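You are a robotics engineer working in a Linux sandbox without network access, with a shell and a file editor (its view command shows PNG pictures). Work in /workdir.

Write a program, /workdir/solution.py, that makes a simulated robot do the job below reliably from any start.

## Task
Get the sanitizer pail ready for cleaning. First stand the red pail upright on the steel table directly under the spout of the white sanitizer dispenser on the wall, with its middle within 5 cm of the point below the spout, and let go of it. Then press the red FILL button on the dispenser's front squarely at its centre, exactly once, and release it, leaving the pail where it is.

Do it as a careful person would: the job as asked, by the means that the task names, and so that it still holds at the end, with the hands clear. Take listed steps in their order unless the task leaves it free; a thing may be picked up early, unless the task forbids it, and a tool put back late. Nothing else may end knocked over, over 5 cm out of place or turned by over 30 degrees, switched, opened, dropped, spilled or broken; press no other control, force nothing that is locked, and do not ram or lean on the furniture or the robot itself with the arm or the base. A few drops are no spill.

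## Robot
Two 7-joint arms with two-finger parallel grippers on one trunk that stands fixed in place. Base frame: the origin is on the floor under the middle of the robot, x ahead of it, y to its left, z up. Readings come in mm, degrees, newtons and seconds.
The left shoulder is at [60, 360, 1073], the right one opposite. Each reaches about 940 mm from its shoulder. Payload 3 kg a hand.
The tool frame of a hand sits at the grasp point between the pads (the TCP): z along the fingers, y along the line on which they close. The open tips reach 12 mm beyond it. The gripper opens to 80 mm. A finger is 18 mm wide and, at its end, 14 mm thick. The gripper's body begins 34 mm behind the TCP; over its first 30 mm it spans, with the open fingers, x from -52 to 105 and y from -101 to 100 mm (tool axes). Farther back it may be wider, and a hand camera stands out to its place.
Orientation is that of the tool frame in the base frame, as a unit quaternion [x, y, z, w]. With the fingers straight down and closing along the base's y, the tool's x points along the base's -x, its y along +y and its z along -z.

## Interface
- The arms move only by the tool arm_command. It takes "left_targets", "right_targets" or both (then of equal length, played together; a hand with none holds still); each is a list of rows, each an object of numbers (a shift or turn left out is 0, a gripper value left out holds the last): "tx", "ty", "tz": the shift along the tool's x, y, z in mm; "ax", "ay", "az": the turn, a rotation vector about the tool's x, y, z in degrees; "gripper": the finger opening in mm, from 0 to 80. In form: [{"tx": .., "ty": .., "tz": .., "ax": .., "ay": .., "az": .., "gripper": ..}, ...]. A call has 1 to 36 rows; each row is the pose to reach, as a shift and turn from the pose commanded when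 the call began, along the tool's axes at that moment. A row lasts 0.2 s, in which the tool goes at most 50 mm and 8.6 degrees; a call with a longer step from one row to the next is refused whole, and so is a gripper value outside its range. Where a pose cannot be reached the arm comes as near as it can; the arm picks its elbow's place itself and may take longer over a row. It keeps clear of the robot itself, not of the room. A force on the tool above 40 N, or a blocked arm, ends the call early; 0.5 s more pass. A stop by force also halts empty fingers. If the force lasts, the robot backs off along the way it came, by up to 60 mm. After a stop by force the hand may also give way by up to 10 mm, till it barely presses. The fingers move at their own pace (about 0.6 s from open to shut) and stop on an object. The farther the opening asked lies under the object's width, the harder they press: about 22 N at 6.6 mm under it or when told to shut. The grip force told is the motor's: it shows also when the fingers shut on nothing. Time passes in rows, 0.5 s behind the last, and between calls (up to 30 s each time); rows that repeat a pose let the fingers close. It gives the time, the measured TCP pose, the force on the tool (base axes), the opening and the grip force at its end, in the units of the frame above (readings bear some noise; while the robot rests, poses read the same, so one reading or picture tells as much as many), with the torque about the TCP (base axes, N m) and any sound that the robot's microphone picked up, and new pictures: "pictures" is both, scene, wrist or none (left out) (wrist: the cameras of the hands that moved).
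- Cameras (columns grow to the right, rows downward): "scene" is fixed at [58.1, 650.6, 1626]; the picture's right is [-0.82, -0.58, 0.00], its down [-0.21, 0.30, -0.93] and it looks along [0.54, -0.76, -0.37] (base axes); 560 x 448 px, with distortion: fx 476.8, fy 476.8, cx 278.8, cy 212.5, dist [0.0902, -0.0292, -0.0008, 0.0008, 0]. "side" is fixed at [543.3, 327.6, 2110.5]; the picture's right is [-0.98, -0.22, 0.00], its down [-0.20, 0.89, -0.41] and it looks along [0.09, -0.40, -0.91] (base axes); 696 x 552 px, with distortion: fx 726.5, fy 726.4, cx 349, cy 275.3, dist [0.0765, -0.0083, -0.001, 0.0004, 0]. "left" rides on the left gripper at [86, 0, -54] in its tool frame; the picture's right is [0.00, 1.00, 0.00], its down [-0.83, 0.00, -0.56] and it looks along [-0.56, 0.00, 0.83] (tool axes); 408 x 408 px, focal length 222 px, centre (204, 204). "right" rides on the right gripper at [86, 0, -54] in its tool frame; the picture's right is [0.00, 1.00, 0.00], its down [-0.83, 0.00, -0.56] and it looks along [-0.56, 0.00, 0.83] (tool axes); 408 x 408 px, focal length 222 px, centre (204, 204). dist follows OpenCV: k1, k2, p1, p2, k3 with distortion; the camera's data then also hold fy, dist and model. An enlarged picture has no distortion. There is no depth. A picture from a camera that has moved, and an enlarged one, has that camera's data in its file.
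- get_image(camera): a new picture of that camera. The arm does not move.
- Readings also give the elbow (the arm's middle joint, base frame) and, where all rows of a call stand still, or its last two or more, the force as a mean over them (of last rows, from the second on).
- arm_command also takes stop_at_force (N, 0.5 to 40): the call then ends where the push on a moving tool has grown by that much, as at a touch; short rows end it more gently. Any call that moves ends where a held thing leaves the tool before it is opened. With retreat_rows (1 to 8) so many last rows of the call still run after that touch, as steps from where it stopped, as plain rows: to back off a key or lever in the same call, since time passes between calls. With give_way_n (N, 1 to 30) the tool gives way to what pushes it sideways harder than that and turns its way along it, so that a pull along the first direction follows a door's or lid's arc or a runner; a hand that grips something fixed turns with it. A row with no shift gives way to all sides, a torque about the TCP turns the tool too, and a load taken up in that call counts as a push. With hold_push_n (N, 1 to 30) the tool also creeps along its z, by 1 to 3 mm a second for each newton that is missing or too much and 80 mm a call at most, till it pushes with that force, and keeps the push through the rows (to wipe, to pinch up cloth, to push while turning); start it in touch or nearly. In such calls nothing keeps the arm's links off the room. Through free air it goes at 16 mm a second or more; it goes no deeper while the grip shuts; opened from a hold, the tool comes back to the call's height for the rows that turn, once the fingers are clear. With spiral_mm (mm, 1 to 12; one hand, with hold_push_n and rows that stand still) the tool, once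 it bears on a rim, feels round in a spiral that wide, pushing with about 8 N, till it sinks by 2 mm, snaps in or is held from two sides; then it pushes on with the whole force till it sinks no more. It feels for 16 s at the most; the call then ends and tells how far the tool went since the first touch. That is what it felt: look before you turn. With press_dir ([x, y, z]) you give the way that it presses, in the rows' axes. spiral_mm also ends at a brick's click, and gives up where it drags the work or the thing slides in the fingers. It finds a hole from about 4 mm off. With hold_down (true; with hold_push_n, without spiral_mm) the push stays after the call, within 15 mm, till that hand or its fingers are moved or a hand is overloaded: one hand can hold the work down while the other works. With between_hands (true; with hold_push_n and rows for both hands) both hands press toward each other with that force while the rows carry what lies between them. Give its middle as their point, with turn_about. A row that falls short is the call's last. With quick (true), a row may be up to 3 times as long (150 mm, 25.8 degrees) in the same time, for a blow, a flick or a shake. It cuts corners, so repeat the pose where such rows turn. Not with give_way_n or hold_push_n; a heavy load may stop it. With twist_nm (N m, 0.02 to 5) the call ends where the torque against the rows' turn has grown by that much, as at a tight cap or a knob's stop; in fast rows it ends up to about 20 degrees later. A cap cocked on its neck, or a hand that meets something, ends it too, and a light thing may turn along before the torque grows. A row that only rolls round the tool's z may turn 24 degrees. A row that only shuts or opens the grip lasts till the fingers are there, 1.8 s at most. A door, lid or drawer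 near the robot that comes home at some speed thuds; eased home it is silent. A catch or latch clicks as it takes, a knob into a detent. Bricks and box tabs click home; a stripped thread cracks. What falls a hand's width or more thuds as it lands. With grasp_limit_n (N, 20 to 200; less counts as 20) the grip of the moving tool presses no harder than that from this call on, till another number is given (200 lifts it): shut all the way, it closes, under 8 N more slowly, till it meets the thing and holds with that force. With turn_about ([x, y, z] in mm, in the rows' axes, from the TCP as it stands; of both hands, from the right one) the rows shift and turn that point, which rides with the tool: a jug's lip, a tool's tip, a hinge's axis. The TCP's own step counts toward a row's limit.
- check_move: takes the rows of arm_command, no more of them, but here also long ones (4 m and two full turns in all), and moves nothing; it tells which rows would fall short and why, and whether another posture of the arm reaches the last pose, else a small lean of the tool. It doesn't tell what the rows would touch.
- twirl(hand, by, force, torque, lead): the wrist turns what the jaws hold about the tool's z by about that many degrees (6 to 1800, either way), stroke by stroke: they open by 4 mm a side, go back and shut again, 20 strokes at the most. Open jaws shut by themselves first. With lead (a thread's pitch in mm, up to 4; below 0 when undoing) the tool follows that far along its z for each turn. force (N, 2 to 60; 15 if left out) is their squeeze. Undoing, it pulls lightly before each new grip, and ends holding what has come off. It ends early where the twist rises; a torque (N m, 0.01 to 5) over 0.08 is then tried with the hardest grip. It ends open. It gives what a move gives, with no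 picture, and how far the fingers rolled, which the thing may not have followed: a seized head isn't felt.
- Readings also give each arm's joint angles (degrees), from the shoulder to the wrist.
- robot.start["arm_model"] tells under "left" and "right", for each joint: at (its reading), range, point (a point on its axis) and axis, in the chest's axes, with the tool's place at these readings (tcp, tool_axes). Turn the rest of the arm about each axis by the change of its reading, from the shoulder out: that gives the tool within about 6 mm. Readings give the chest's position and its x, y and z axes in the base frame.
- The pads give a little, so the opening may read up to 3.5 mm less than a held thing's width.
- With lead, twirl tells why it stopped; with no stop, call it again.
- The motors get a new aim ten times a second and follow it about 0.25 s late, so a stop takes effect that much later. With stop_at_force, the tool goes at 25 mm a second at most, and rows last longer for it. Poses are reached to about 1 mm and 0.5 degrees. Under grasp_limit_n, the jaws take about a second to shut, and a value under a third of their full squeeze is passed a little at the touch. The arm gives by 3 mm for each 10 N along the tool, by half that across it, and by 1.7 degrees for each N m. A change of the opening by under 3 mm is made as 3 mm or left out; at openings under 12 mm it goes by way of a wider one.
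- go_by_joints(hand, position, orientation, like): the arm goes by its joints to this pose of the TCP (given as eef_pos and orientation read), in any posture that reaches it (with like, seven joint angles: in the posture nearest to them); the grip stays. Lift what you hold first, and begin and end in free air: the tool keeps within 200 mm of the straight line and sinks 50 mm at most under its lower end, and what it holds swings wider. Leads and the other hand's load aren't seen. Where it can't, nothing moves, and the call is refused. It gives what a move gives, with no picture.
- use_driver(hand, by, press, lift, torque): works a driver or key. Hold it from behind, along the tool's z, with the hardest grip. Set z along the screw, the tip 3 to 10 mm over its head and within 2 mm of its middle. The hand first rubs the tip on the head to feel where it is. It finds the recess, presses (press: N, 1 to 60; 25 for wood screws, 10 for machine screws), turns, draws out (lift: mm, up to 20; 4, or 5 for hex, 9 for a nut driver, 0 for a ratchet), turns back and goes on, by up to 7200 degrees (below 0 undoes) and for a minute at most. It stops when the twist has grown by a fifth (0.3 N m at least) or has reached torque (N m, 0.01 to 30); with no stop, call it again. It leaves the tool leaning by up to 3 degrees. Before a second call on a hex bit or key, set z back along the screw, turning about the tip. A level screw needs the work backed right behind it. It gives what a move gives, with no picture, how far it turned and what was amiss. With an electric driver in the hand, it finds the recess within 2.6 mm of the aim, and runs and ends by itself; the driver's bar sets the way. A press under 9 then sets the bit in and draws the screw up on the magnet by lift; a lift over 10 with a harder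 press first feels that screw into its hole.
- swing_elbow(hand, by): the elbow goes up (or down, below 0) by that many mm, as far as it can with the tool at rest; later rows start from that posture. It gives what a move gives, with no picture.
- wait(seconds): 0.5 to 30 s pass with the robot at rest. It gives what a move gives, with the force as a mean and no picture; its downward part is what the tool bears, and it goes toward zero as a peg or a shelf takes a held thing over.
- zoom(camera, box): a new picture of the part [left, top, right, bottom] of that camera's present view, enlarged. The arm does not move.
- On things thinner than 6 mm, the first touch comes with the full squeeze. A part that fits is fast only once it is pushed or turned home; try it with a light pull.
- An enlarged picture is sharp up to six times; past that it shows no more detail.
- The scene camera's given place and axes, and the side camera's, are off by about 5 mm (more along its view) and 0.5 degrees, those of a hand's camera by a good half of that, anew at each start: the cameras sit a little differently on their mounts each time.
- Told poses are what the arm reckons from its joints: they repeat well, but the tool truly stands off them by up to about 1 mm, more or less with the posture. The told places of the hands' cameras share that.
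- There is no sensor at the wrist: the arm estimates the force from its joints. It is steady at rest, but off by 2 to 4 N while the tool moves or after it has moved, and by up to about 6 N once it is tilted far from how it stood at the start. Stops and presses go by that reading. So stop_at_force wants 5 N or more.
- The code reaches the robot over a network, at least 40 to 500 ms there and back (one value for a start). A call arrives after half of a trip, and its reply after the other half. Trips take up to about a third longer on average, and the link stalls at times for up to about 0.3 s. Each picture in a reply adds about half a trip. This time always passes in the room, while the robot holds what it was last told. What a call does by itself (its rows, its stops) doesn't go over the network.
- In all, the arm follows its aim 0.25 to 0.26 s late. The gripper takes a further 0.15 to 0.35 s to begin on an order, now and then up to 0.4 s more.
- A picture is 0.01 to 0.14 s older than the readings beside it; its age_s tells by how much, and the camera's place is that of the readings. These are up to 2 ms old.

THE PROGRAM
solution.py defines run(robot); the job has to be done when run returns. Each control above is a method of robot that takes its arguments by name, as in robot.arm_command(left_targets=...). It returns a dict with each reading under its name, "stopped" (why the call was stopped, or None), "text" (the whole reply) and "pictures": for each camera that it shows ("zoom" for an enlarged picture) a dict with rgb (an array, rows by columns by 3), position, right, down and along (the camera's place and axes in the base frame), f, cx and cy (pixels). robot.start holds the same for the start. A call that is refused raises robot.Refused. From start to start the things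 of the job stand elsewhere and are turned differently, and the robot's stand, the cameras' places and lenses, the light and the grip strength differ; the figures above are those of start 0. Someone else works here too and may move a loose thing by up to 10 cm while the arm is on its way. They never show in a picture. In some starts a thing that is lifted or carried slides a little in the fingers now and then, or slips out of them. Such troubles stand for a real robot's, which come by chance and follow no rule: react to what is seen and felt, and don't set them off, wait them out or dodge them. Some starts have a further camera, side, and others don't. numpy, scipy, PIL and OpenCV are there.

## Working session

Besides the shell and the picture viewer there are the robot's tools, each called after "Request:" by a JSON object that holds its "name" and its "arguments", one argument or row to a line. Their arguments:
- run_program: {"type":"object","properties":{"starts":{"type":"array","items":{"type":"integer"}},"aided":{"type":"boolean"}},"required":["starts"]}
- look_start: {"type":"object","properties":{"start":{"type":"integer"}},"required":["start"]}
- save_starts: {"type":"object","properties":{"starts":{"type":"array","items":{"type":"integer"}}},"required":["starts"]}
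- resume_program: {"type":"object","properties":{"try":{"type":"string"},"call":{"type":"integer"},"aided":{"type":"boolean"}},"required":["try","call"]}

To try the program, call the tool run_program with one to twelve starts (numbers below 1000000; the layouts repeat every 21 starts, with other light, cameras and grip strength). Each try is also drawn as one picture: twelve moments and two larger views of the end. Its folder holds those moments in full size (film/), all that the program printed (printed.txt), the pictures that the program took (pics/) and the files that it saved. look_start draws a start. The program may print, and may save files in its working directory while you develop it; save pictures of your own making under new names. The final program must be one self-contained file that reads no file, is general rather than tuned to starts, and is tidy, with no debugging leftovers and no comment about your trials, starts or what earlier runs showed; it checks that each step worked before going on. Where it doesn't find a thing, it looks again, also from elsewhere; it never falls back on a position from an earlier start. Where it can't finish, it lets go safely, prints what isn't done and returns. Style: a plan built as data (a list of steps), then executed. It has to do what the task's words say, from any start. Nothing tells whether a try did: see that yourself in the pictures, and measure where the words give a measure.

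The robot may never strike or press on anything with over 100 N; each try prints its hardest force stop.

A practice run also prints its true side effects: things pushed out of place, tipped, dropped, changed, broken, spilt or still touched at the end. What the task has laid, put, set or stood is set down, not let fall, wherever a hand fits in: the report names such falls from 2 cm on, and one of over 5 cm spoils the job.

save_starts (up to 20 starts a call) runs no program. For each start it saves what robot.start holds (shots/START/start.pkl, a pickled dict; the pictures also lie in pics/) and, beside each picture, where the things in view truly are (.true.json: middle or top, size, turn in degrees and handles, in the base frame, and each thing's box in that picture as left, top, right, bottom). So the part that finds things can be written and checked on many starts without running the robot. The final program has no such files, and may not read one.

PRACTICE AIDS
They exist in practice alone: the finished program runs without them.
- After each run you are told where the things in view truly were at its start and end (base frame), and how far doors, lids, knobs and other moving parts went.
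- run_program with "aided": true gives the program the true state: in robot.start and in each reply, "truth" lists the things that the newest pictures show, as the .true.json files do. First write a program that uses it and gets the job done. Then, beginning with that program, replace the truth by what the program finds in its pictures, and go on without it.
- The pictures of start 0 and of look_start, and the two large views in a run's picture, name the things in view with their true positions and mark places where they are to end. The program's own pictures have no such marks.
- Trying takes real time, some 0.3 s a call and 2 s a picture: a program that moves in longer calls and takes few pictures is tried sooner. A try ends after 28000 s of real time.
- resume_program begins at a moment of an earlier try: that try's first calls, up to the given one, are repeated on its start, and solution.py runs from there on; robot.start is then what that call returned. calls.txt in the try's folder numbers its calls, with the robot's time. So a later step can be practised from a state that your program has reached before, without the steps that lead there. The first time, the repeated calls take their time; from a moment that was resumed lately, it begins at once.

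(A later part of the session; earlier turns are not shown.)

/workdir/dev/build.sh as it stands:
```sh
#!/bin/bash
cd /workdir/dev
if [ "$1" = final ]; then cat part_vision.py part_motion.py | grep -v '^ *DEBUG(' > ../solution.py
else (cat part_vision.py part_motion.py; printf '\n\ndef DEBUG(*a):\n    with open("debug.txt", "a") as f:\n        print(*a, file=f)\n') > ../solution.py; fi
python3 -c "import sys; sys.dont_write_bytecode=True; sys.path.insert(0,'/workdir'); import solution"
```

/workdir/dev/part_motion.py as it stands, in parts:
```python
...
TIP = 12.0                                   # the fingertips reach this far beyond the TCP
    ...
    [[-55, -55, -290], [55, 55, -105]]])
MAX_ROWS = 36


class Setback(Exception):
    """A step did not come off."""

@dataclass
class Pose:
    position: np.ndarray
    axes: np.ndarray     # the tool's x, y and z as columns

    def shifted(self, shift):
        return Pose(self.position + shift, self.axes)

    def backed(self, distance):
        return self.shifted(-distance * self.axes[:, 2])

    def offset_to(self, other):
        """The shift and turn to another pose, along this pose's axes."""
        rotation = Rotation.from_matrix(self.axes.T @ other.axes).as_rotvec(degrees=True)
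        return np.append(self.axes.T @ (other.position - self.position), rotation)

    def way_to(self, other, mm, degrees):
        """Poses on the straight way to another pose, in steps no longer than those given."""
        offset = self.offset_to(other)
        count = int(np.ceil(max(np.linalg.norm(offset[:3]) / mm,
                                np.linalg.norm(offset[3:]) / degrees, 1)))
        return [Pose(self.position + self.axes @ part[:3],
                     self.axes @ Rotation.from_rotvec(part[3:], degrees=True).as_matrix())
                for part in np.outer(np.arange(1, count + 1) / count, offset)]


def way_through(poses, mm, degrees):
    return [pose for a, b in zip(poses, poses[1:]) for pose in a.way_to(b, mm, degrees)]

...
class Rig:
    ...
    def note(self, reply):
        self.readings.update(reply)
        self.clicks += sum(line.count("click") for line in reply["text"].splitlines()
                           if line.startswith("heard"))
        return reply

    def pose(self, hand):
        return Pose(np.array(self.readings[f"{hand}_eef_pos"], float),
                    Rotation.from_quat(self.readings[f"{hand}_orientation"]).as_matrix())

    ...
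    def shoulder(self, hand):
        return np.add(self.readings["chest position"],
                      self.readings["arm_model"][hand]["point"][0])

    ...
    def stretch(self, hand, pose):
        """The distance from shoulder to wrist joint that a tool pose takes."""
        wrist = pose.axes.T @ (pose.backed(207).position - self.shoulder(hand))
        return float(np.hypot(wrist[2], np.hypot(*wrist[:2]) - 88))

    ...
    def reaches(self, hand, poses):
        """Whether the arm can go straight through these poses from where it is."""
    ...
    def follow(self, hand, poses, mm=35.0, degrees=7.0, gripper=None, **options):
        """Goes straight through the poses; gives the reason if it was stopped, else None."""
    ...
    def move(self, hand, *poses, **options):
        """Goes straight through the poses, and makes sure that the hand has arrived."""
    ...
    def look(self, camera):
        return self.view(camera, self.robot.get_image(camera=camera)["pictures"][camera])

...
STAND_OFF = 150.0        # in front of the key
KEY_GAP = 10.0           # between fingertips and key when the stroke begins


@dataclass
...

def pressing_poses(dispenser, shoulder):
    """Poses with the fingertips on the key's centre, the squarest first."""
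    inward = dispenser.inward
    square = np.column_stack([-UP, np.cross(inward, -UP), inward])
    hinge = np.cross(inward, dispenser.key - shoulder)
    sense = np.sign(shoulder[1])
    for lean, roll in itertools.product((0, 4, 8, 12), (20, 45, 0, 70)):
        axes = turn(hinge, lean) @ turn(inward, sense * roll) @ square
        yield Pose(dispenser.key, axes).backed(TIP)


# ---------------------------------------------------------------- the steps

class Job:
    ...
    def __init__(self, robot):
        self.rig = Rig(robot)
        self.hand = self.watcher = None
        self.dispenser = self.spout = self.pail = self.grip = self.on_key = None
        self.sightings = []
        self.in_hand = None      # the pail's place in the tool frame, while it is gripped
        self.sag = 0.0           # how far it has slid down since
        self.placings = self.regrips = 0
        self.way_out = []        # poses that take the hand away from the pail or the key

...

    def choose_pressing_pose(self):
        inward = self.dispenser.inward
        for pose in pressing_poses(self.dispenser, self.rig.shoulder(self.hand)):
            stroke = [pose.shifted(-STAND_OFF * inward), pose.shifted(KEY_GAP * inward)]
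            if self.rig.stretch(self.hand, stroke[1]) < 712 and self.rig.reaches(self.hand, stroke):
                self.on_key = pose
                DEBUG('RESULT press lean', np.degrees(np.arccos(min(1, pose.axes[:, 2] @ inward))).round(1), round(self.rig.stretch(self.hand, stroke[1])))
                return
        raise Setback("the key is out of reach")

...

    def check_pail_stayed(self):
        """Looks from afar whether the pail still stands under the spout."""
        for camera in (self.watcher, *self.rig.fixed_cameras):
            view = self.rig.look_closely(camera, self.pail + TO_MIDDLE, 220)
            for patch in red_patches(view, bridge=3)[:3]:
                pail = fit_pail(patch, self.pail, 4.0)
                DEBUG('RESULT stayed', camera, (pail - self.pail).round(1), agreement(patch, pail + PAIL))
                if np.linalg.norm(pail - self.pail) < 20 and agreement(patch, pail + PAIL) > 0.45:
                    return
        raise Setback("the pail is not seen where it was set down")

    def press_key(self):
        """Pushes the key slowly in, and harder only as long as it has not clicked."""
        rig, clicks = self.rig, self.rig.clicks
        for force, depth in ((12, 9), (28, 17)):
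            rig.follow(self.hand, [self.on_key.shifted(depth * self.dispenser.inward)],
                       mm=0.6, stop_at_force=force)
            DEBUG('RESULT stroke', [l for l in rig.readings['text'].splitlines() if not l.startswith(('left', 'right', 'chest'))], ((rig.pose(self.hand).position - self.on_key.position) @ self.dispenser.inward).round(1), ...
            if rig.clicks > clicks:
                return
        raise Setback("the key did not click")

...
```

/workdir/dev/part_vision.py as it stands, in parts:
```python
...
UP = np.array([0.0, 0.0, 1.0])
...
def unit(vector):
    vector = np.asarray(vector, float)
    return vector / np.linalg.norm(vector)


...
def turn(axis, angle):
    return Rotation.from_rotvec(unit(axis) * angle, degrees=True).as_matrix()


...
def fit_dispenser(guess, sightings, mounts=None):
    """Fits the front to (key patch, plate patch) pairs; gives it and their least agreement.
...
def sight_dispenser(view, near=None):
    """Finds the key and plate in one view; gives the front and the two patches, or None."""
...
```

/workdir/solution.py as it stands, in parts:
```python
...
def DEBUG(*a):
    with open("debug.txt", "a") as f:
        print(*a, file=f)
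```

View /workdir/dev/v.png

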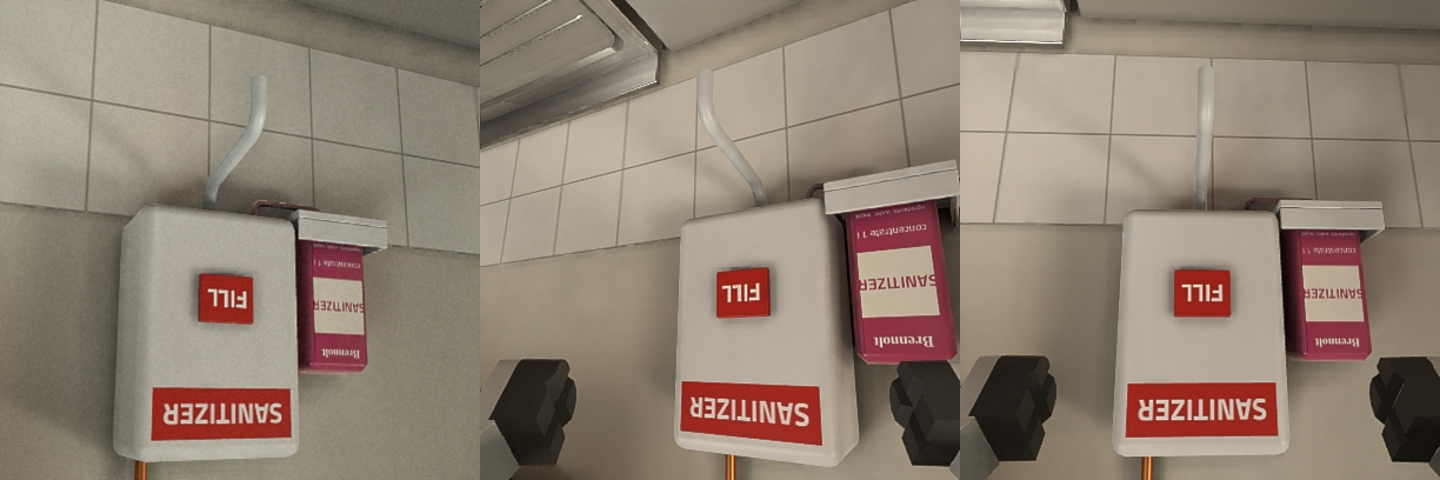

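```bash
cd /workdir/dev && python3 - <<'EOF'
s=open('part_motion.py').read()
def sub(a,b):
    global s
    assert s.count(a)==1,(a,s.count(a))
    s=s.replace(a,b)
start=s.index('def pressing_poses(dispenser, shoulder):')
end=s.index('# ---------------------------------------------------------------- the steps')
s=s[:start]+'''@dataclass
class Press:
    """A way to hold the hand to the key."""
    axes: np.ndarray
    opening: float
    aside: float         # of the pressing fingertip from the TCP, along the tool's y

    def on(self, dispenser, depth):
        """The pose with the fingertip so far beyond the centre of the key's face."""
        fingertip = dispenser.key + depth * dispenser.inward
        return Pose(fingertip - self.axes @ [0.0, self.aside, TIP], self.axes)


def presses(dispenser, shoulder):
    """Shut fingers, or else the open hand's far finger, which reaches a little farther."""
    inward = dispenser.inward

    def square(x):
        return np.column_stack([x, np.cross(inward, x), inward])

    for roll in (20, 45, 0, 70):
        yield Press(turn(inward, np.sign(shoulder[1]) * roll) @ square(-UP), 0.0, 0.0)
    hinge = unit(np.cross(dispenser.key - shoulder, inward))
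    for side in sorted((1, -1), key=lambda side: side * hinge[2]):
        yield Press(turn(hinge, 2.0) @ square(side * hinge), 80.0, side * 48.0)


'''+s[end:]
start=s.index('    def choose_pressing_pose(self):')
end=s.index('    def check_pail_stayed(self):')
s=s[:start]+'''    def choose_press(self):
        rig = self.rig
        for press in presses(self.dispenser, rig.shoulder(self.hand)):
            stroke = [press.on(self.dispenser, depth) for depth in (-STAND_OFF, STROKE)]
            spare = press.opening > 0 or rig.stretch(self.hand, stroke[1]) < FULL_STRETCH - 7
            if spare and rig.reaches(self.hand, stroke):
                DEBUG('RESULT press', press.opening, press.aside, round(rig.stretch(self.hand, stroke[1])))
                self.press = press
                return
        raise Setback("the key is out of reach")

    def line_up_with_key(self):
        rig = self.rig
        self.choose_press()
        rig.move(self.hand, self.press.on(self.dispenser, -STAND_OFF), gripper=self.press.opening)
        if seen := sight_dispenser(rig.look(self.hand), near=self.dispenser):
            sightings = [*self.sightings, seen[1]]
            self.dispenser, _ = fit_dispenser(self.dispenser, sightings, rig.mounts)
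        DEBUG('RESULT key', bool(seen), self.dispenser.key.round(1))
        self.way_out = [self.press.on(self.dispenser, -STAND_OFF)]
        rig.move(self.hand, self.press.on(self.dispenser, -30), mm=20)
        rig.move(self.hand, self.press.on(self.dispenser, -KEY_GAP), mm=3, stop_at_force=6)

'''+s[end:]
sub('''        for force, depth in ((12, 9), (28, 17)):
            rig.follow(self.hand, [self.on_key.shifted(depth * self.dispenser.inward)],
                       mm=0.6, stop_at_force=force)
''','''        for force, depth in ((12, STROKE), (28, 2 * STROKE)):
            rig.follow(self.hand, [self.press.on(self.dispenser, depth)],
                       mm=0.6, stop_at_force=force)
''')
sub('''((rig.pose(self.hand).position - self.on_key.position) @ self.dispenser.inward).round(1)''','''(self.press.on(self.dispenser, 0).offset_to(rig.pose(self.hand))).round(1)''')
sub('''KEY_GAP = 10.0           # between fingertips and key when the stroke begins
''','''KEY_GAP = 10.0           # between fingertips and key when the stroke begins
STROKE = 9.0             # beyond the key's face, unless the force ends it sooner
''')
sub('''MAX_ROWS = 36
''','''FULL_STRETCH = 719.0                         # from shoulder to wrist joint
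MAX_ROWS = 36
''')
sub('self.grip = self.on_key = None','self.grip = self.press = None')
open('part_motion.py','w').write(s)
EOF
./build.sh; grep -n on_key part_motion.py
```

```text
(no output)
```

Request:
{"name": "run_program", "arguments": {
  "starts": [10,8,9,11,12,13,14]
}}

```text
start 10: the program ran to its end; ended at 63 s after 46 calls; force stops 0; side effects: none; picture: runs/007_start10/film.png
truly, at the start (base frame, mm): red sanitizer pail middle [640.0, 66.0, 970.0], turned -19.0 degrees; sanitizer fill point top [810.0, 1.0, 900.0], turned 91.0 degrees; sanitizer fill key middle [895.0, 2.0, 1360.0], slid to -0.0 (shut 0.0, open 4.0)
truly, at the end (base frame, mm): red sanitizer pail middle [818.0, 6.0, 970.0], turned -14.0 degrees; sanitizer fill point top [810.0, 1.0, 900.0], turned 91.0 degrees; sanitizer fill key middle [895.0, 2.0, 1360.0], slid to -0.0 (shut 0.0, open 4.0); sanitizer concentrate pack middle [954.0, 151.0, 1345.0], turned -89.0 degrees
truly, parts that move: sanitizer fill key slides from 0 (shut) to 4 (open) mm: -0 at the start, -0 to 3.5 on the way, -0 at the end; chemical wall unit light button slides from 0 (shut) to 2 (open) mm: -0 at the start, -0 to -0 on the way, -0 at the end
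Done: the pail stands 8 mm from the point under the spout, and FILL was pressed once.

start 8: the program ran to its end; ended at 61 s after 46 calls; force stops 0; side effects: none; picture: runs/007_start8/film.png
truly, at the start (base frame, mm): red sanitizer pail middle [573.0, -44.0, 970.0], turned -1.0 degrees; sanitizer fill point top [751.0, 48.0, 900.0], turned 95.0 degrees; sanitizer fill key middle [836.0, 56.0, 1360.0], slid to -0.0 (shut 0.0, open 4.0)
truly, at the end (base frame, mm): red sanitizer pail middle [751.0, 47.0, 970.0], turned 1.0 degrees; sanitizer fill point top [751.0, 48.0, 900.0], turned 95.0 degrees; sanitizer fill key middle [836.0, 56.0, 1360.0], slid to -0.0 (shut 0.0, open 4.0); sanitizer concentrate pack middle [883.0, 209.0, 1345.0], turned -85.0 degrees
truly, parts that move: sanitizer fill key slides from 0 (shut) to 4 (open) mm: -0 at the start, -0 to 3.1 on the way, -0 at the end
Done: the pail stands 4 mm from the point under the spout, and FILL was pressed once.

start 9: the program ran to its end; ended at 62 s after 46 calls; force stops 0; side effects: none; picture: runs/007_start9/film.png
truly, at the start (base frame, mm): red sanitizer pail middle [409.0, -23.0, 970.0], turned 17.0 degrees; sanitizer fill point top [644.0, -63.0, 900.0], turned 96.0 degrees; sanitizer fill key middle [729.0, -54.0, 1360.0], slid to -0.0 (shut 0.0, open 4.0)
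truly, at the end (base frame, mm): red sanitizer pail middle [648.0, -59.0, 970.0], turned 21.0 degrees; sanitizer fill point top [644.0, -63.0, 900.0], turned 96.0 degrees; sanitizer fill key middle [729.0, -54.0, 1360.0], slid to -0.0 (shut 0.0, open 4.0); sanitizer concentrate pack middle [773.0, 100.0, 1345.0], turned -84.0 degrees
truly, parts that move: sanitizer fill key slides from 0 (shut) to 4 (open) mm: -0 at the start, -0 to 3.7 on the way, -0 at the end
Done: the pail stands 6 mm from the point under the spout, and FILL was pressed once.

start 11: the program ran to its end; ended at 72 s after 46 calls; force stops 1, the hardest at 40 N; side effects: none; picture: runs/007_start11/film.png
truly, at the start (base frame, mm): red sanitizer pail middle [603.0, -56.0, 970.0], turned -155.0 degrees; sanitizer fill point top [792.0, 35.0, 900.0], turned 94.0 degrees; sanitizer fill key middle [877.0, 40.0, 1360.0], slid to -0.0 (shut 0.0, open 4.0)
truly, at the end (base frame, mm): red sanitizer pail middle [782.0, 35.0, 970.0], turned -162.0 degrees; sanitizer fill point top [792.0, 35.0, 900.0], turned 94.0 degrees; sanitizer fill key middle [877.0, 40.0, 1360.0], slid to -0.0 (shut 0.0, open 4.0); sanitizer concentrate pack middle [928.0, 192.0, 1345.0], turned -86.0 degrees
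truly, parts that move: sanitizer fill key slides from 0 (shut) to 4 (open) mm: -0 at the start, -0 to 2.7 on the way, -0 at the end
Done: the pail stands 8 mm from the point under the spout, and FILL was pressed once.

start 12: the program ran to its end; ended at 67 s after 48 calls; force stops 0; side effects: none; picture: runs/007_start12/film.png
truly, at the start (base frame, mm): red sanitizer pail middle [566.0, 342.0, 970.0], turned -94.0 degrees; sanitizer fill point top [649.0, 505.0, 900.0], turned 129.0 degrees; sanitizer fill key middle [716.0, 558.0, 1360.0], slid to -0.0 (shut 0.0, open 4.0)
truly, at the end (base frame, mm): red sanitizer pail middle [650.0, 509.0, 970.0], turned -96.0 degrees; sanitizer fill point top [649.0, 505.0, 900.0], turned 129.0 degrees; sanitizer fill key middle [716.0, 558.0, 1360.0], slid to -0.0 (shut 0.0, open 4.0); sanitizer concentrate pack middle [671.0, 711.0, 1345.0], turned -51.0 degrees
truly, parts that move: sanitizer fill key slides from 0 (shut) to 4 (open) mm: -0 at the start, -0 to 3.5 on the way, -0 at the end; chemical wall unit light button slides from 0 (shut) to 2 (open) mm: -0 at the start, -0 to -0 on the way, -0 at the end
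Done: the pail stands 2 mm from the point under the spout, and FILL was pressed once.

start 13: the program ran to its end; ended at 61 s after 45 calls; force stops 0; side effects: none; picture: runs/007_start13/film.png
truly, at the start (base frame, mm): red sanitizer pail middle [572.0, -27.0, 970.0], turned 72.0 degrees; sanitizer fill point top [779.0, 50.0, 900.0], turned 90.0 degrees; sanitizer fill key middle [865.0, 51.0, 1360.0], slid to -0.0 (shut 0.0, open 4.0)
truly, at the end (base frame, mm): red sanitizer pail middle [768.0, 47.0, 970.0], turned 75.0 degrees; sanitizer fill point top [779.0, 50.0, 900.0], turned 90.0 degrees; sanitizer fill key middle [865.0, 51.0, 1360.0], slid to -0.0 (shut 0.0, open 4.0); sanitizer concentrate pack middle [925.0, 199.0, 1345.0], turned -90.0 degrees
truly, parts that move: sanitizer fill key slides from 0 (shut) to 4 (open) mm: -0 at the start, -0 to 3.8 on the way, -0 at the end
Done: the pail stands 9 mm from the point under the spout, and FILL was pressed once.

start 14: the program ran to its end; ended at 77 s after 48 calls; force stops 0; side effects: none; picture: runs/007_start14/film.png
truly, at the start (base frame, mm): red sanitizer pail middle [564.0, -45.0, 970.0], turned -146.0 degrees; sanitizer fill point top [771.0, 35.0, 900.0], turned 93.0 degrees; sanitizer fill key middle [856.0, 40.0, 1360.0], slid to -0.0 (shut 0.0, open 4.0)
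truly, at the end (base frame, mm): red sanitizer pail middle [777.0, 35.0, 970.0], turned -140.0 degrees; sanitizer fill point top [771.0, 35.0, 900.0], turned 93.0 degrees; sanitizer fill key middle [856.0, 40.0, 1360.0], slid to -0.0 (shut 0.0, open 4.0); sanitizer concentrate pack middle [909.0, 191.0, 1345.0], turned -87.0 degrees; chemical wall unit light button middle [723.0, -298.0, 1606.0], slid to -0.0 (shut 0.0, open 2.0)
truly, parts that move: sanitizer fill key slides from 0 (shut) to 4 (open) mm: -0 at the start, -0 to 4 on the way, -0 at the end; chemical wall unit light button slides from 0 (shut) to 2 (open) mm: -0 at the start, -0 to -0 on the way, -0 at the end
Done: the pail stands 10 mm from the point under the spout, and FILL was pressed once.
```

```bash
cd /workdir && for s in 10 8 9 11 12 13 14; do echo "== $s"; grep RESULT runs/007_start$s/debug.txt | grep -v "spot\|still\|stayed" | sed 's/the commanded pose.*tool got//' | cut -c1-230; done; tail -8 runs/007_start11/debug.txt | cut -c1-400
```

```text
== 10
RESULT spout 0.409 0.158 [ -82    0 -218]
RESULT survey [ 892.6    3.4 1358.8] 0.7 [ 59.   49.2   6.2 149.4  49.  115.8] 3 1.0 spout [ 810.609736      2.44068871 1140.81617349]
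RESULT grip 1 0 0 0.25 18.8
RESULT grip 1 0 0 0.26 16.9
RESULT held [1.6 4.3 0.2] 2.9
RESULT held [ 2.9  4.  -0. ] 2.9
RESULT held [2.  4.3 0.7] 2.9
RESULT held [1.6 3.9 0.4] 2.9
RESULT press 80.0 -48.0 700
RESULT key True [ 892.6    2.1 1360.2]
RESULT stroke ['clock: 55.6', 'heard: click', "stopped in row 28 (left hand): the force on the tool changed by as much as was asked; "] [ 0.1 -0.3  2.1  0.4  0.1  0.1] [-6.2, 1.1, 2.7]
== 8
RESULT spout 0.436 0.156 [ -82   -2 -214]
RESULT survey [ 833.7   55.9 1364.1] 5.1 [ 58.   49.1   5.7 148.5  48.7 114.8] 3 1.0 spout [ 752.16735303   46.61968943 1150.08749519]
RESULT grip 1 0 0 0.0 22.8
RESULT grip 1 0 0 0.0 21.4
RESULT held [-1.9  1.5 -0.1] 5.5
RESULT held [-0.8  1.3 -0.6] 5.5
RESULT held [-0.8  1.6 -0.6] 5.5
RESULT held [-1.7  1.5 -0.3] 5.5
RESULT press 0.0 0.0 657
RESULT key True [ 834.1   55.8 1363.1]
RESULT stroke ['clock: 53.7', 'heard: click', "stopped in row 27 (left hand): the force on the tool changed by as much as was asked; "] [-0.7  0.1  0.6 -0.1 -0.2 -0.2] [-3.5, 1.1, -1.9]
== 9
RESULT spout 0.329 0.167 [ -82    0 -216]
RESULT survey [ 727.4  -53.8 1361. ] 5.9 [ 58.3  48.7   6.2 148.5  48.9 115.1] 3 1.0 spout [ 645.87896265  -62.25537558 1145.01678566]
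RESULT grip 1 0 0 0.5 21.3
RESULT grip 1 0 0 0.5 20.4
RESULT held [1.1 3.2 1.5] 2.9
RESULT held [2.6 2.9 0.7] 2.9
RESULT held [1.5 2.9 1. ] 2.9
RESULT held [1.7 3.8 1.1] 2.9
RESULT press 0.0 0.0 563
RESULT key True [ 726.6  -52.5 1361.8]
RESULT stroke ['clock: 54.0', 'heard: click', "stopped in row 28 (right hand): the force on the tool changed by as much as was asked; "] [-0.1  0.6  1.3 -0.1  0.1 -0.4] [-5.8, 0.4, 1.4]
== 11
RESULT spout 0.299 0.119 [ -84    0 -216]
RESULT survey [ 873.2   38.3 1361. ] 3.3 [ 58.9  49.7   7.6 150.1  49.4 116.5] 3 1.0 spout [ 789.37253744   33.37429626 1144.98897858]
RESULT grip 1 0 0 0.0 17.4
RESULT grip 1 0 0 0.0 18.0
RESULT held [-11.5   0.7  -0.6] 3.0
RESULT held [-10.8   0.4  -0.8] 3.0
RESULT held [-11.4   0.3  -0.8] 3.0
RESULT held [-11.2   0.   -0.7] 3.0
RESULT press 0.0 0.0 696
RESULT key True [ 874.6   40.4 1360.8]
RESULT stroke ['clock: 63.5', 'heard: click', 'stops so far: 1, the hardest at 40 N', 'stopped in row 25 (left hand): the force on the tool passed its limit at 40 N (the readings are from after the stop); the commanded pose is now
== 12
RESULT spout 0.367 0.202 [ -78    2 -216]
RESULT survey [ 712.   559.3 1360.5] 38.9 [ 57.7  48.8   6.6 147.7  48.6 114.7] 3 1.0 spout [ 650.00642932  511.92835028 1144.53910584]
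RESULT grip -1 0 0 0.5 22.7
RESULT grip -1 0 0 0.5 20.0
RESULT held [-1.5 -2.   2.7] 3.0
RESULT held [ -1.4  -1.  -10.8] 2.7
RESULT held [ -1.3   0.1 -10.8] 2.7
RESULT held [ -1.2  -0.2 -11.1] 2.7
RESULT press 0.0 0.0 516
RESULT key True [ 713.   557.1 1360.7]
RESULT stroke ['clock: 58.5', 'heard: click', "stopped in row 31 (left hand): the force on the tool changed by as much as was asked; "] [ 0.1 -0.7  2.2  0.1 -0.   0. ] [-2.3, 0.1, 0.3]
== 13
RESULT spout 0.467 0.152 [ -86    0 -214]
RESULT survey [ 860.8   49.4 1359.2] 0.5 [ 58.5  49.5   6.5 149.2  48.9 115.6] 3 1.0 spout [ 774.82635039   48.73030155 1145.2203371 ]
RESULT grip 1 0 0 0.0 20.4
RESULT grip 1 0 0 0.0 19.2
RESULT held [ 1.4 -0.7  2.1] 3.0
RESULT held [ 2.  -0.4  1. ] 3.0
RESULT held [ 1.5 -0.8  1.3] 3.0
RESULT held [ -2.   -2.7 -17.3] 2.4
RESULT press 0.0 0.0 679
RESULT key True [ 862.4   51.  1359.1]
RESULT stroke ['clock: 52.7', 'heard: click', "stopped in row 28 (left hand): the force on the tool changed by as much as was asked; "] [-0.2 -0.2  2.  -0.1  0.1 -0. ] [-0.9, -1.0, 0.9]
== 14
RESULT spout 0.373 0.162 [ -86   -2 -212]
RESULT survey [ 852.6   38.9 1357.5] 2.9 [ 58.2  48.9   6.4 147.8  48.6 114.5] 3 1.0 spout [ 766.85242832   32.51244937 1145.50832885]
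RESULT grip 1 0 0 0.0 23.3
RESULT grip 1 0 0 0.0 21.2
RESULT held [2.4 1.8 1. ] 5.4
RESULT held [ 9.3  0.7 -7.7] 5.0
RESULT held [ 9.6  1.  -7.7] 5.0
RESULT held [ 8.8  1.1 -7.1] 5.0
RESULT press 0.0 0.0 677
RESULT key True [ 852.5   38.8 1360.3]
RESULT stroke ['clock: 67.9', 'heard: click', "stopped in row 31 (left hand): the force on the tool changed by as much as was asked; "] [-0.8 -0.4  3.3 -0.   0.2 -0.3] [-3.2, 3.1, -2.4]
RESULT key True [ 874.6   40.4 1360.8]
move left 55.0 [833.2, 38.8, 1360.1] err [ 0.5  1.1 -0.7] F [-1.5, 0.1, 1.5] w 0.0 q [24.2, 29.0, -0.6, 64.2, -95.5, 27.5, 76.5] None
move left 57.4 [853.0, 38.1, 1361.2] err [ 0.4 -0.9  0.4] F [-1.3, -0.4, 0.4] w 0.0 q [22.6, 34.2, 0.5, 56.7, -91.8, 26.2, 71.7] None
RESULT stayed right [-2.6 -0.8  2.9] 0.9
move left 63.5 [864.0, 39.1, 1362.0] err [-7.6 -1.1  1.2] F [-2.9, -0.4, 2.2] w 0.0 q [21.8, 37.5, 1.3, 51.9, -89.4, 26.0, 68.5] stopped in row 25 (left hand): the force on the tool passed its limit at 40 N (the readings are from after the stop); the commanded pose is now the measured one
RESULT stroke ['clock: 63.5', 'heard: click', 'stops so far: 1, the hardest at 40 N', 'stopped in row 25 (left hand): the force on the tool passed its limit at 40 N (the readings are from after the stop); the commanded pose is now the measured one'] [-1.3 -0.2  1.3  0.1  0.   0.1] [-2.9, -0.4, 2.2]
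move left 66.7 [713.9, 30.4, 1360.3] err [ 1.   0.3 -0.5] F [-0.2, 0.7, 0.9] w 0.0 q [30.6, 6.9, -0.4, 93.5, -105.1, 34.7, 88.3] None
RESULT stayed right [-2.9 -0.7  3.1] 0.9
```

View /workdir/runs/007_start10/film.png

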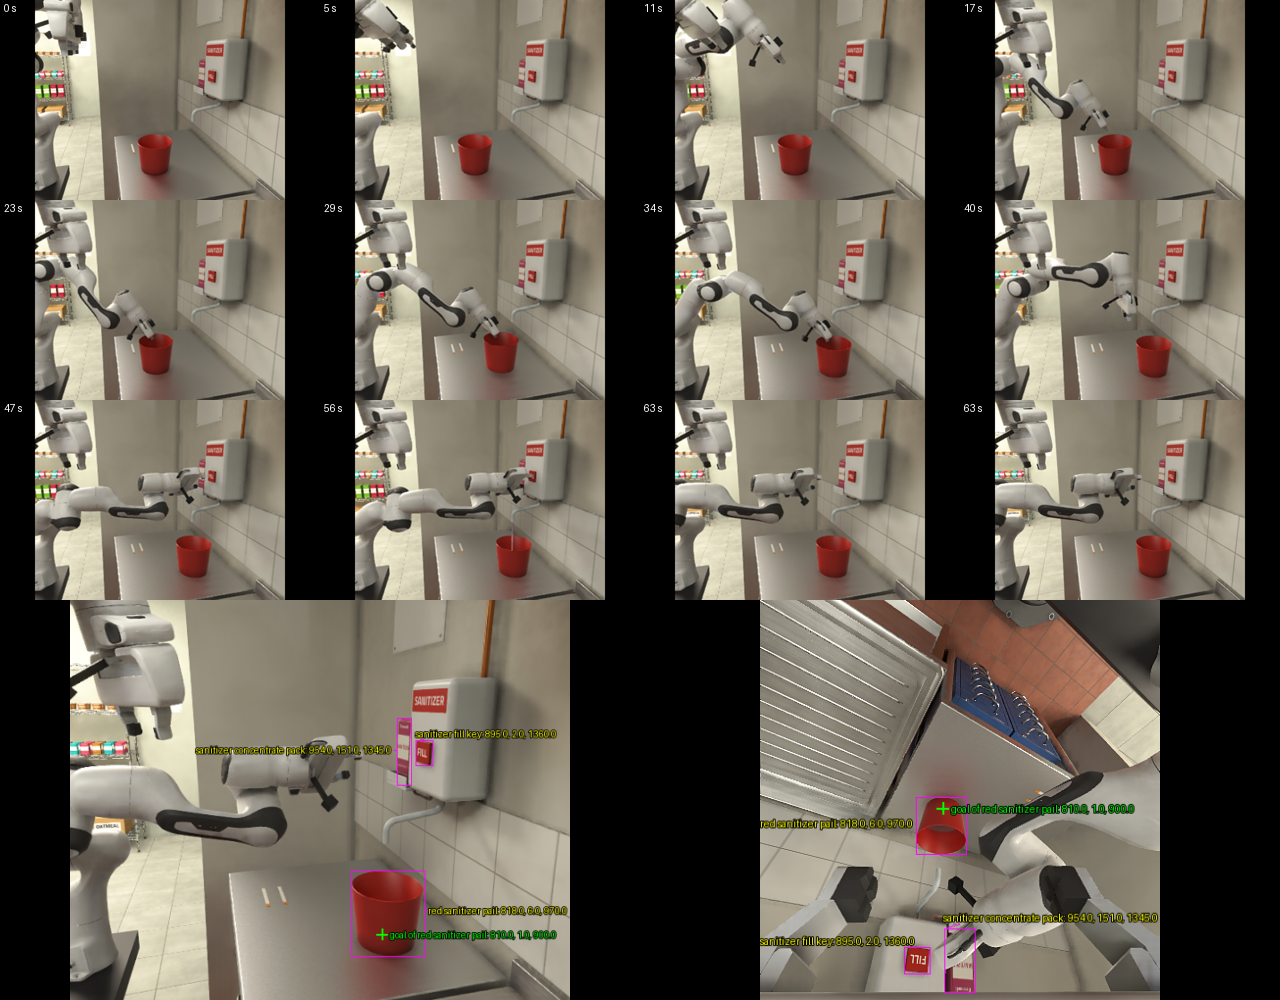

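```bash
cd /workdir/dev && python3 - <<'EOF'
s=open('part_motion.py').read()
def sub(a,b):
    global s
    assert s.count(a)==1,(a,s.count(a))
    s=s.replace(a,b)
sub('KEY_GAP = 10.0           #','KEY_GAP = 8.0            #')
sub('STROKE = 9.0             #','STROKE = 8.0             #')
sub('mm=0.6, stop_at_force=force','mm=0.48, stop_at_force=force')
sub('''        self.readings.update(reply)
''','''        self.readings.update(reply)
        DEBUG(*['RESULT heard %s %s' % (reply.get('clock'), l) for l in reply["text"].splitlines() if l.startswith("heard")] or ['.'])
''')
open('part_motion.py','w').write(s)
EOF
./build.sh
```

```text
(no output)
```

Request:
{"name": "run_program", "arguments": {
  "starts": [15,16,17,18,19,20,3,0]
}}

```text
start 15: the program ran to its end; ended at 123 s after 78 calls; force stops 0; side effects: none; picture: runs/008_start15/film.png
truly, at the start (base frame, mm): red sanitizer pail middle [513.0, -7.0, 970.0], turned 52.0 degrees; sanitizer fill point top [762.0, 27.0, 900.0], turned 87.0 degrees; sanitizer fill key middle [847.0, 23.0, 1360.0], slid to -0.0 (shut 0.0, open 4.0); chemical wall unit light button middle [679.0, -299.0, 1606.0], slid to -0.0 (shut 0.0, open 2.0)
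truly, at the end (base frame, mm): red sanitizer pail middle [760.0, 30.0, 970.0], turned 72.0 degrees; sanitizer fill point top [762.0, 27.0, 900.0], turned 87.0 degrees; sanitizer fill key middle [847.0, 23.0, 1360.0], slid to -0.0 (shut 0.0, open 4.0); sanitizer concentrate pack middle [915.0, 167.0, 1345.0], turned -93.0 degrees; chemical wall unit light button middle [679.0, -299.0, 1606.0], slid to -0.0 (shut 0.0, open 2.0)
truly, parts that move: sanitizer fill key slides from 0 (shut) to 4 (open) mm: -0 at the start, -0 to 3.1 on the way, -0 at the end; chemical wall unit light button slides from 0 (shut) to 2 (open) mm: -0 at the start, -0 to -0 on the way, -0 at the end
carry the pail under the spout: the pail has slid down in the fingers
carry the pail under the spout: the pail has slid down in the fingers
Done: the pail stands 4 mm from the point under the spout, and FILL was pressed once.

start 16: the program ran to its end; ended at 80 s after 46 calls; force stops 0; side effects: none; picture: runs/008_start16/film.png
truly, at the start (base frame, mm): red sanitizer pail middle [644.0, 188.0, 970.0], turned -47.0 degrees; sanitizer fill point top [816.0, 98.0, 900.0], turned 94.0 degrees; sanitizer fill key middle [902.0, 104.0, 1360.0], slid to -0.0 (shut 0.0, open 4.0)
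truly, at the end (base frame, mm): red sanitizer pail middle [827.0, 101.0, 970.0], turned -41.0 degrees; sanitizer fill point top [816.0, 98.0, 900.0], turned 94.0 degrees; sanitizer fill key middle [902.0, 104.0, 1360.0], slid to -0.0 (shut 0.0, open 4.0); sanitizer concentrate pack middle [952.0, 255.0, 1345.0], turned -86.0 degrees; chemical wall unit light button middle [773.0, -236.0, 1606.0], slid to -0.0 (shut 0.0, open 2.0)
truly, parts that move: sanitizer fill key slides from 0 (shut) to 4 (open) mm: -0 at the start, -0 to 3.5 on the way, -0 at the end; chemical wall unit light button slides from 0 (shut) to 2 (open) mm: -0 at the start, -0 to -0 on the way, -0 at the end
Done: the pail stands 9 mm from the point under the spout, and FILL was pressed once.

start 17: the program ran to its end; ended at 60 s after 45 calls; force stops 0; side effects: none; picture: runs/008_start17/film.png
truly, at the start (base frame, mm): red sanitizer pail middle [604.0, 24.0, 970.0], turned 34.0 degrees; sanitizer fill point top [775.0, 107.0, 900.0], turned 96.0 degrees; sanitizer fill key middle [860.0, 116.0, 1360.0], slid to -0.0 (shut 0.0, open 4.0)
truly, at the end (base frame, mm): red sanitizer pail middle [767.0, 106.0, 970.0], turned 22.0 degrees; sanitizer fill point top [775.0, 107.0, 900.0], turned 96.0 degrees; sanitizer fill key middle [860.0, 117.0, 1360.0], slid to -0.0 (shut 0.0, open 4.0); sanitizer concentrate pack middle [904.0, 270.0, 1345.0], turned -84.0 degrees
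truly, parts that move: sanitizer fill key slides from 0 (shut) to 4 (open) mm: -0 at the start, -0 to 3.6 on the way, -0 at the end
Done: the pail stands 8 mm from the point under the spout, and FILL was pressed once.

start 18: the program ran to its end; ended at 84 s after 46 calls; force stops 0; side effects: none; picture: runs/008_start18/film.png
truly, at the start (base frame, mm): red sanitizer pail middle [386.0, 371.0, 970.0], turned 59.0 degrees; sanitizer fill point top [552.0, 513.0, 900.0], turned 128.0 degrees; sanitizer fill key middle [619.0, 566.0, 1360.0], slid to -0.0 (shut 0.0, open 4.0)
truly, at the end (base frame, mm): red sanitizer pail middle [552.0, 507.0, 970.0], turned 29.0 degrees; sanitizer fill point top [552.0, 513.0, 900.0], turned 128.0 degrees; sanitizer fill key middle [619.0, 566.0, 1360.0], slid to -0.0 (shut 0.0, open 4.0); sanitizer concentrate pack middle [575.0, 720.0, 1345.0], turned -52.0 degrees
truly, parts that move: sanitizer fill key slides from 0 (shut) to 4 (open) mm: -0 at the start, -0 to 3.3 on the way, -0 at the end
Done: the pail stands 5 mm from the point under the spout, and FILL was pressed once.

start 19: the program ran to its end; ended at 74 s after 46 calls; force stops 0; side effects: none; picture: runs/008_start19/film.png
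truly, at the start (base frame, mm): red sanitizer pail middle [532.0, 39.0, 970.0], turned 84.0 degrees; sanitizer fill point top [748.0, 123.0, 900.0], turned 94.0 degrees; sanitizer fill key middle [833.0, 128.0, 1360.0], slid to -0.0 (shut 0.0, open 4.0); chemical wall unit light button middle [703.0, -210.0, 1606.0], slid to -0.0 (shut 0.0, open 2.0)
truly, at the end (base frame, mm): red sanitizer pail middle [734.0, 133.0, 970.0], turned 93.0 degrees; sanitizer fill point top [748.0, 123.0, 900.0], turned 94.0 degrees; sanitizer fill key middle [833.0, 128.0, 1360.0], slid to -0.0 (shut 0.0, open 4.0); sanitizer concentrate pack middle [884.0, 280.0, 1345.0], turned -86.0 degrees; chemical wall unit light button middle [703.0, -210.0, 1606.0], slid to -0.0 (shut 0.0, open 2.0)
truly, parts that move: sanitizer fill key slides from 0 (shut) to 4 (open) mm: -0 at the start, -0 to 2.8 on the way, -0 at the end; chemical wall unit light button slides from 0 (shut) to 2 (open) mm: -0 at the start, -0 to -0 on the way, -0 at the end
Done: the pail stands 8 mm from the point under the spout, and FILL was pressed once.

start 20: the program ran to its end; ended at 70 s after 46 calls; force stops 0; side effects: none; picture: runs/008_start20/film.png
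truly, at the start (base frame, mm): red sanitizer pail middle [447.0, 421.0, 970.0], turned -113.0 degrees; sanitizer fill point top [520.0, 623.0, 900.0], turned 141.0 degrees; sanitizer fill key middle [574.0, 689.0, 1360.0], slid to -0.0 (shut 0.0, open 4.0)
truly, at the end (base frame, mm): red sanitizer pail middle [522.0, 625.0, 970.0], turned -133.0 degrees; sanitizer fill point top [520.0, 623.0, 900.0], turned 141.0 degrees; sanitizer fill key middle [574.0, 689.0, 1360.0], slid to -0.0 (shut 0.0, open 4.0); sanitizer concentrate pack middle [498.0, 829.0, 1345.0], turned -39.0 degrees; chemical wall unit light button middle [734.0, 363.0, 1606.0], slid to -0.0 (shut 0.0, open 2.0)
truly, parts that move: sanitizer fill key slides from 0 (shut) to 4 (open) mm: -0 at the start, -0 to 3.8 on the way, -0 at the end; chemical wall unit light button slides from 0 (shut) to 2 (open) mm: -0 at the start, -0 to -0 on the way, -0 at the end
Done: the pail stands 8 mm from the point under the spout, and FILL was pressed once.

start 3: the program ran to its end; ended at 68 s after 46 calls; force stops 0; side effects: none; picture: runs/008_start3/film.png
truly, at the start (base frame, mm): red sanitizer pail middle [316.0, 422.0, 970.0], turned 80.0 degrees; sanitizer fill point top [503.0, 559.0, 900.0], turned 135.0 degrees; sanitizer fill key middle [564.0, 619.0, 1360.0], slid to -0.0 (shut 0.0, open 4.0); chemical wall unit light button middle [691.0, 280.0, 1606.0], slid to -0.0 (shut 0.0, open 2.0)
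truly, at the end (base frame, mm): red sanitizer pail middle [507.0, 559.0, 970.0], turned 30.0 degrees; sanitizer fill point top [503.0, 559.0, 900.0], turned 135.0 degrees; sanitizer fill key middle [564.0, 619.0, 1360.0], slid to -0.0 (shut 0.0, open 4.0); sanitizer concentrate pack middle [502.0, 767.0, 1345.0], turned -45.0 degrees; chemical wall unit light button middle [691.0, 280.0, 1606.0], slid to -0.0 (shut 0.0, open 2.0)
truly, parts that move: sanitizer fill key slides from 0 (shut) to 4 (open) mm: -0 at the start, -0 to 2.9 on the way, -0 at the end; chemical wall unit light button slides from 0 (shut) to 2 (open) mm: -0 at the start, -0 to -0 on the way, -0 at the end
Done: the pail stands 8 mm from the point under the spout, and FILL was pressed once.

start 0: the program ran to its end; ended at 63 s after 46 calls; force stops 0; side effects: none; picture: runs/008_start0/film.png
truly, at the start (base frame, mm): red sanitizer pail middle [562.0, -1.0, 970.0], turned 176.0 degrees; sanitizer fill point top [778.0, 6.0, 900.0], turned 92.0 degrees; sanitizer fill key middle [863.0, 8.0, 1360.0], slid to -0.0 (shut 0.0, open 4.0)
truly, at the end (base frame, mm): red sanitizer pail middle [769.0, 8.0, 970.0], turned 174.0 degrees; sanitizer fill point top [778.0, 6.0, 900.0], turned 92.0 degrees; sanitizer fill key middle [863.0, 8.0, 1360.0], slid to -0.0 (shut 0.0, open 4.0); sanitizer concentrate pack middle [919.0, 158.0, 1345.0], turned -88.0 degrees
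truly, parts that move: sanitizer fill key slides from 0 (shut) to 4 (open) mm: -0 at the start, -0 to 4 on the way, -0 at the end
Done: the pail stands 2 mm from the point under the spout, and FILL was pressed once.
```

```bash
cd /workdir && cat > dev/summ.py <<'EOF'
import sys,re,glob
for d in sorted(glob.glob('/workdir/runs/%s_start*'%sys.argv[1]),key=lambda d:int(d.split('start')[1])):
    L=[l[7:].strip() for l in open(d+'/debug.txt') if l.startswith('RESULT')]
    g=lambda k:[l[len(k):].strip() for l in L if l.startswith(k+' ')]
    print(d.split('/')[-1],'spout',[' '.join(x.split()[:2]) for x in g('spout')],'grip',g('grip')[-1:], 'press',g('press'),'heard',g('heard'))
    print('    held',[re.sub(r'\s+',' ',x) for x in g('held')],'stayed',[re.sub(r'\s+',' ',x)[:26] for x in g('stayed')][:1],'still',[re.sub(r'\s+',' ',x) for x in g('still')])
EOF
python3 dev/summ.py 008
```

```text
008_start0 spout ['0.397 0.25'] grip ['1 0 0 0.0 21.2'] press ['0.0 0.0 692'] heard ['54.9 heard: click']
    held ['[-7.5 0.7 -0.1] 4.8', '[-8.7 1.1 0.5] 4.8', '[-8.8 1.3 -0.2] 4.8', '[-9.3 0.6 -0.4] 4.8'] stayed ['right [-0.6 3.7 -2.1] 0.96'] still ['[0.8 0.9 1.1]']
008_start3 spout ['0.372 0.156'] grip ['-1 75 30 3.55 12.5'] press ['0.0 0.0 409'] heard ['60.2 heard: click']
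    held ['[0.8 0.8 3.4] 3.1', '[3.3 1.2 3.3] 3.1', '[2.8 0.5 3. ] 3.1'] stayed ['right [-1.5 2.5 -0.3] 0.86'] still ['[2. 2.3 2.6]']
008_start15 spout ['0.397 0.178'] grip ['1 0 0 0.0 19.8'] press ['0.0 0.0 673'] heard ['114.4 heard: click']
    held ['[ 2.5 1.4 -10.7] 2.8', '[ -1.4 1.2 -17.8] 2.6', '[ -1.3 0.6 -16.9] 2.6', '[-3.7 3. 0.4] 2.9', '[-2.7 2.7 0.9] 2.9', '[-3.1 3. 1. ] 2.9', '[-3.1 2.6 0.3] 2.9'] stayed ['right [ 1.4 2.4 -1.9] 0.9'] still ['[0.8 1.1 2.2]', '[0.4 0.5 1.5]', '[0.5 1. 1.4]']
008_start16 spout ['0.369 0.196'] grip ['1 0 0 0.0 17.5'] press ['0.0 0.0 696'] heard ['71.0 heard: click']
    held ['[6.5 4.8 1. ] 2.9', '[6. 5. 1.] 2.9', '[5.6 4.4 0.9] 2.9', '[6. 4.9 0.8] 2.9'] stayed ['right [1. 0. 0.7] 0.866666'] still ['[0.4 0.6 0.8]']
008_start17 spout ['0.383 0.138'] grip ['1 0 0 0.0 18.5'] press ['0.0 0.0 657'] heard ['52.3 heard: click']
    held ['[-3.9 0.3 1. ] 5.2', '[-4.4 0.2 1. ] 5.2', '[-4. -0. 0.9] 5.2', '[ -1.2 -0.6 -17.6] 2.4'] stayed ['right [-1.9 -0.5 3. ] 0.93'] still ['[0.9 1. 1.2]']
008_start18 spout ['0.377 0.19'] grip ['-1 45 15 1.52 20.5'] press ['0.0 0.0 437'] heard ['74.3 heard: click']
    held ['[ 0.5 -0.3 3.9] 5.0', '[ 1.6 -0.4 3.5] 5.0', '[ 1.9 -0.9 3.5] 5.0', '[0.5 0.7 3.7] 5.0'] stayed ['right [-2. 1.9 -1.2] 0.866'] still ['[1.3 1.5 1.7]']
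008_start19 spout ['0.38 0.169'] grip ['1 -30 -15 0.36 21.3'] press ['0.0 0.0 627'] heard ['65.7 heard: click']
    held ['[-6.7 8.7 -0.2] 2.9', '[-6.8 7. -0.5] 2.9', '[-10. 7.4 0.8] 2.9', '[-9.1 6.3 0.1] 2.9'] stayed ['right [ 1.8 1.9 -1.2] 0.96'] still ['[0.7 0.8 1.1]']
008_start20 spout ['0.308 0.183'] grip ['-1 15 0 0.77 21.0'] press ['0.0 0.0 449'] heard ['61.9 heard: click']
    held ['[2.3 0.7 0.6] 5.2', '[3. 1.6 0.1] 5.2', '[3.1 0.5 0.6] 5.2', '[ 2.7 -0.4 -0.1] 5.2'] stayed ['right [-0.5 1.2 -0.2] 0.86'] still ['[1. 1.2 1.6]']
```

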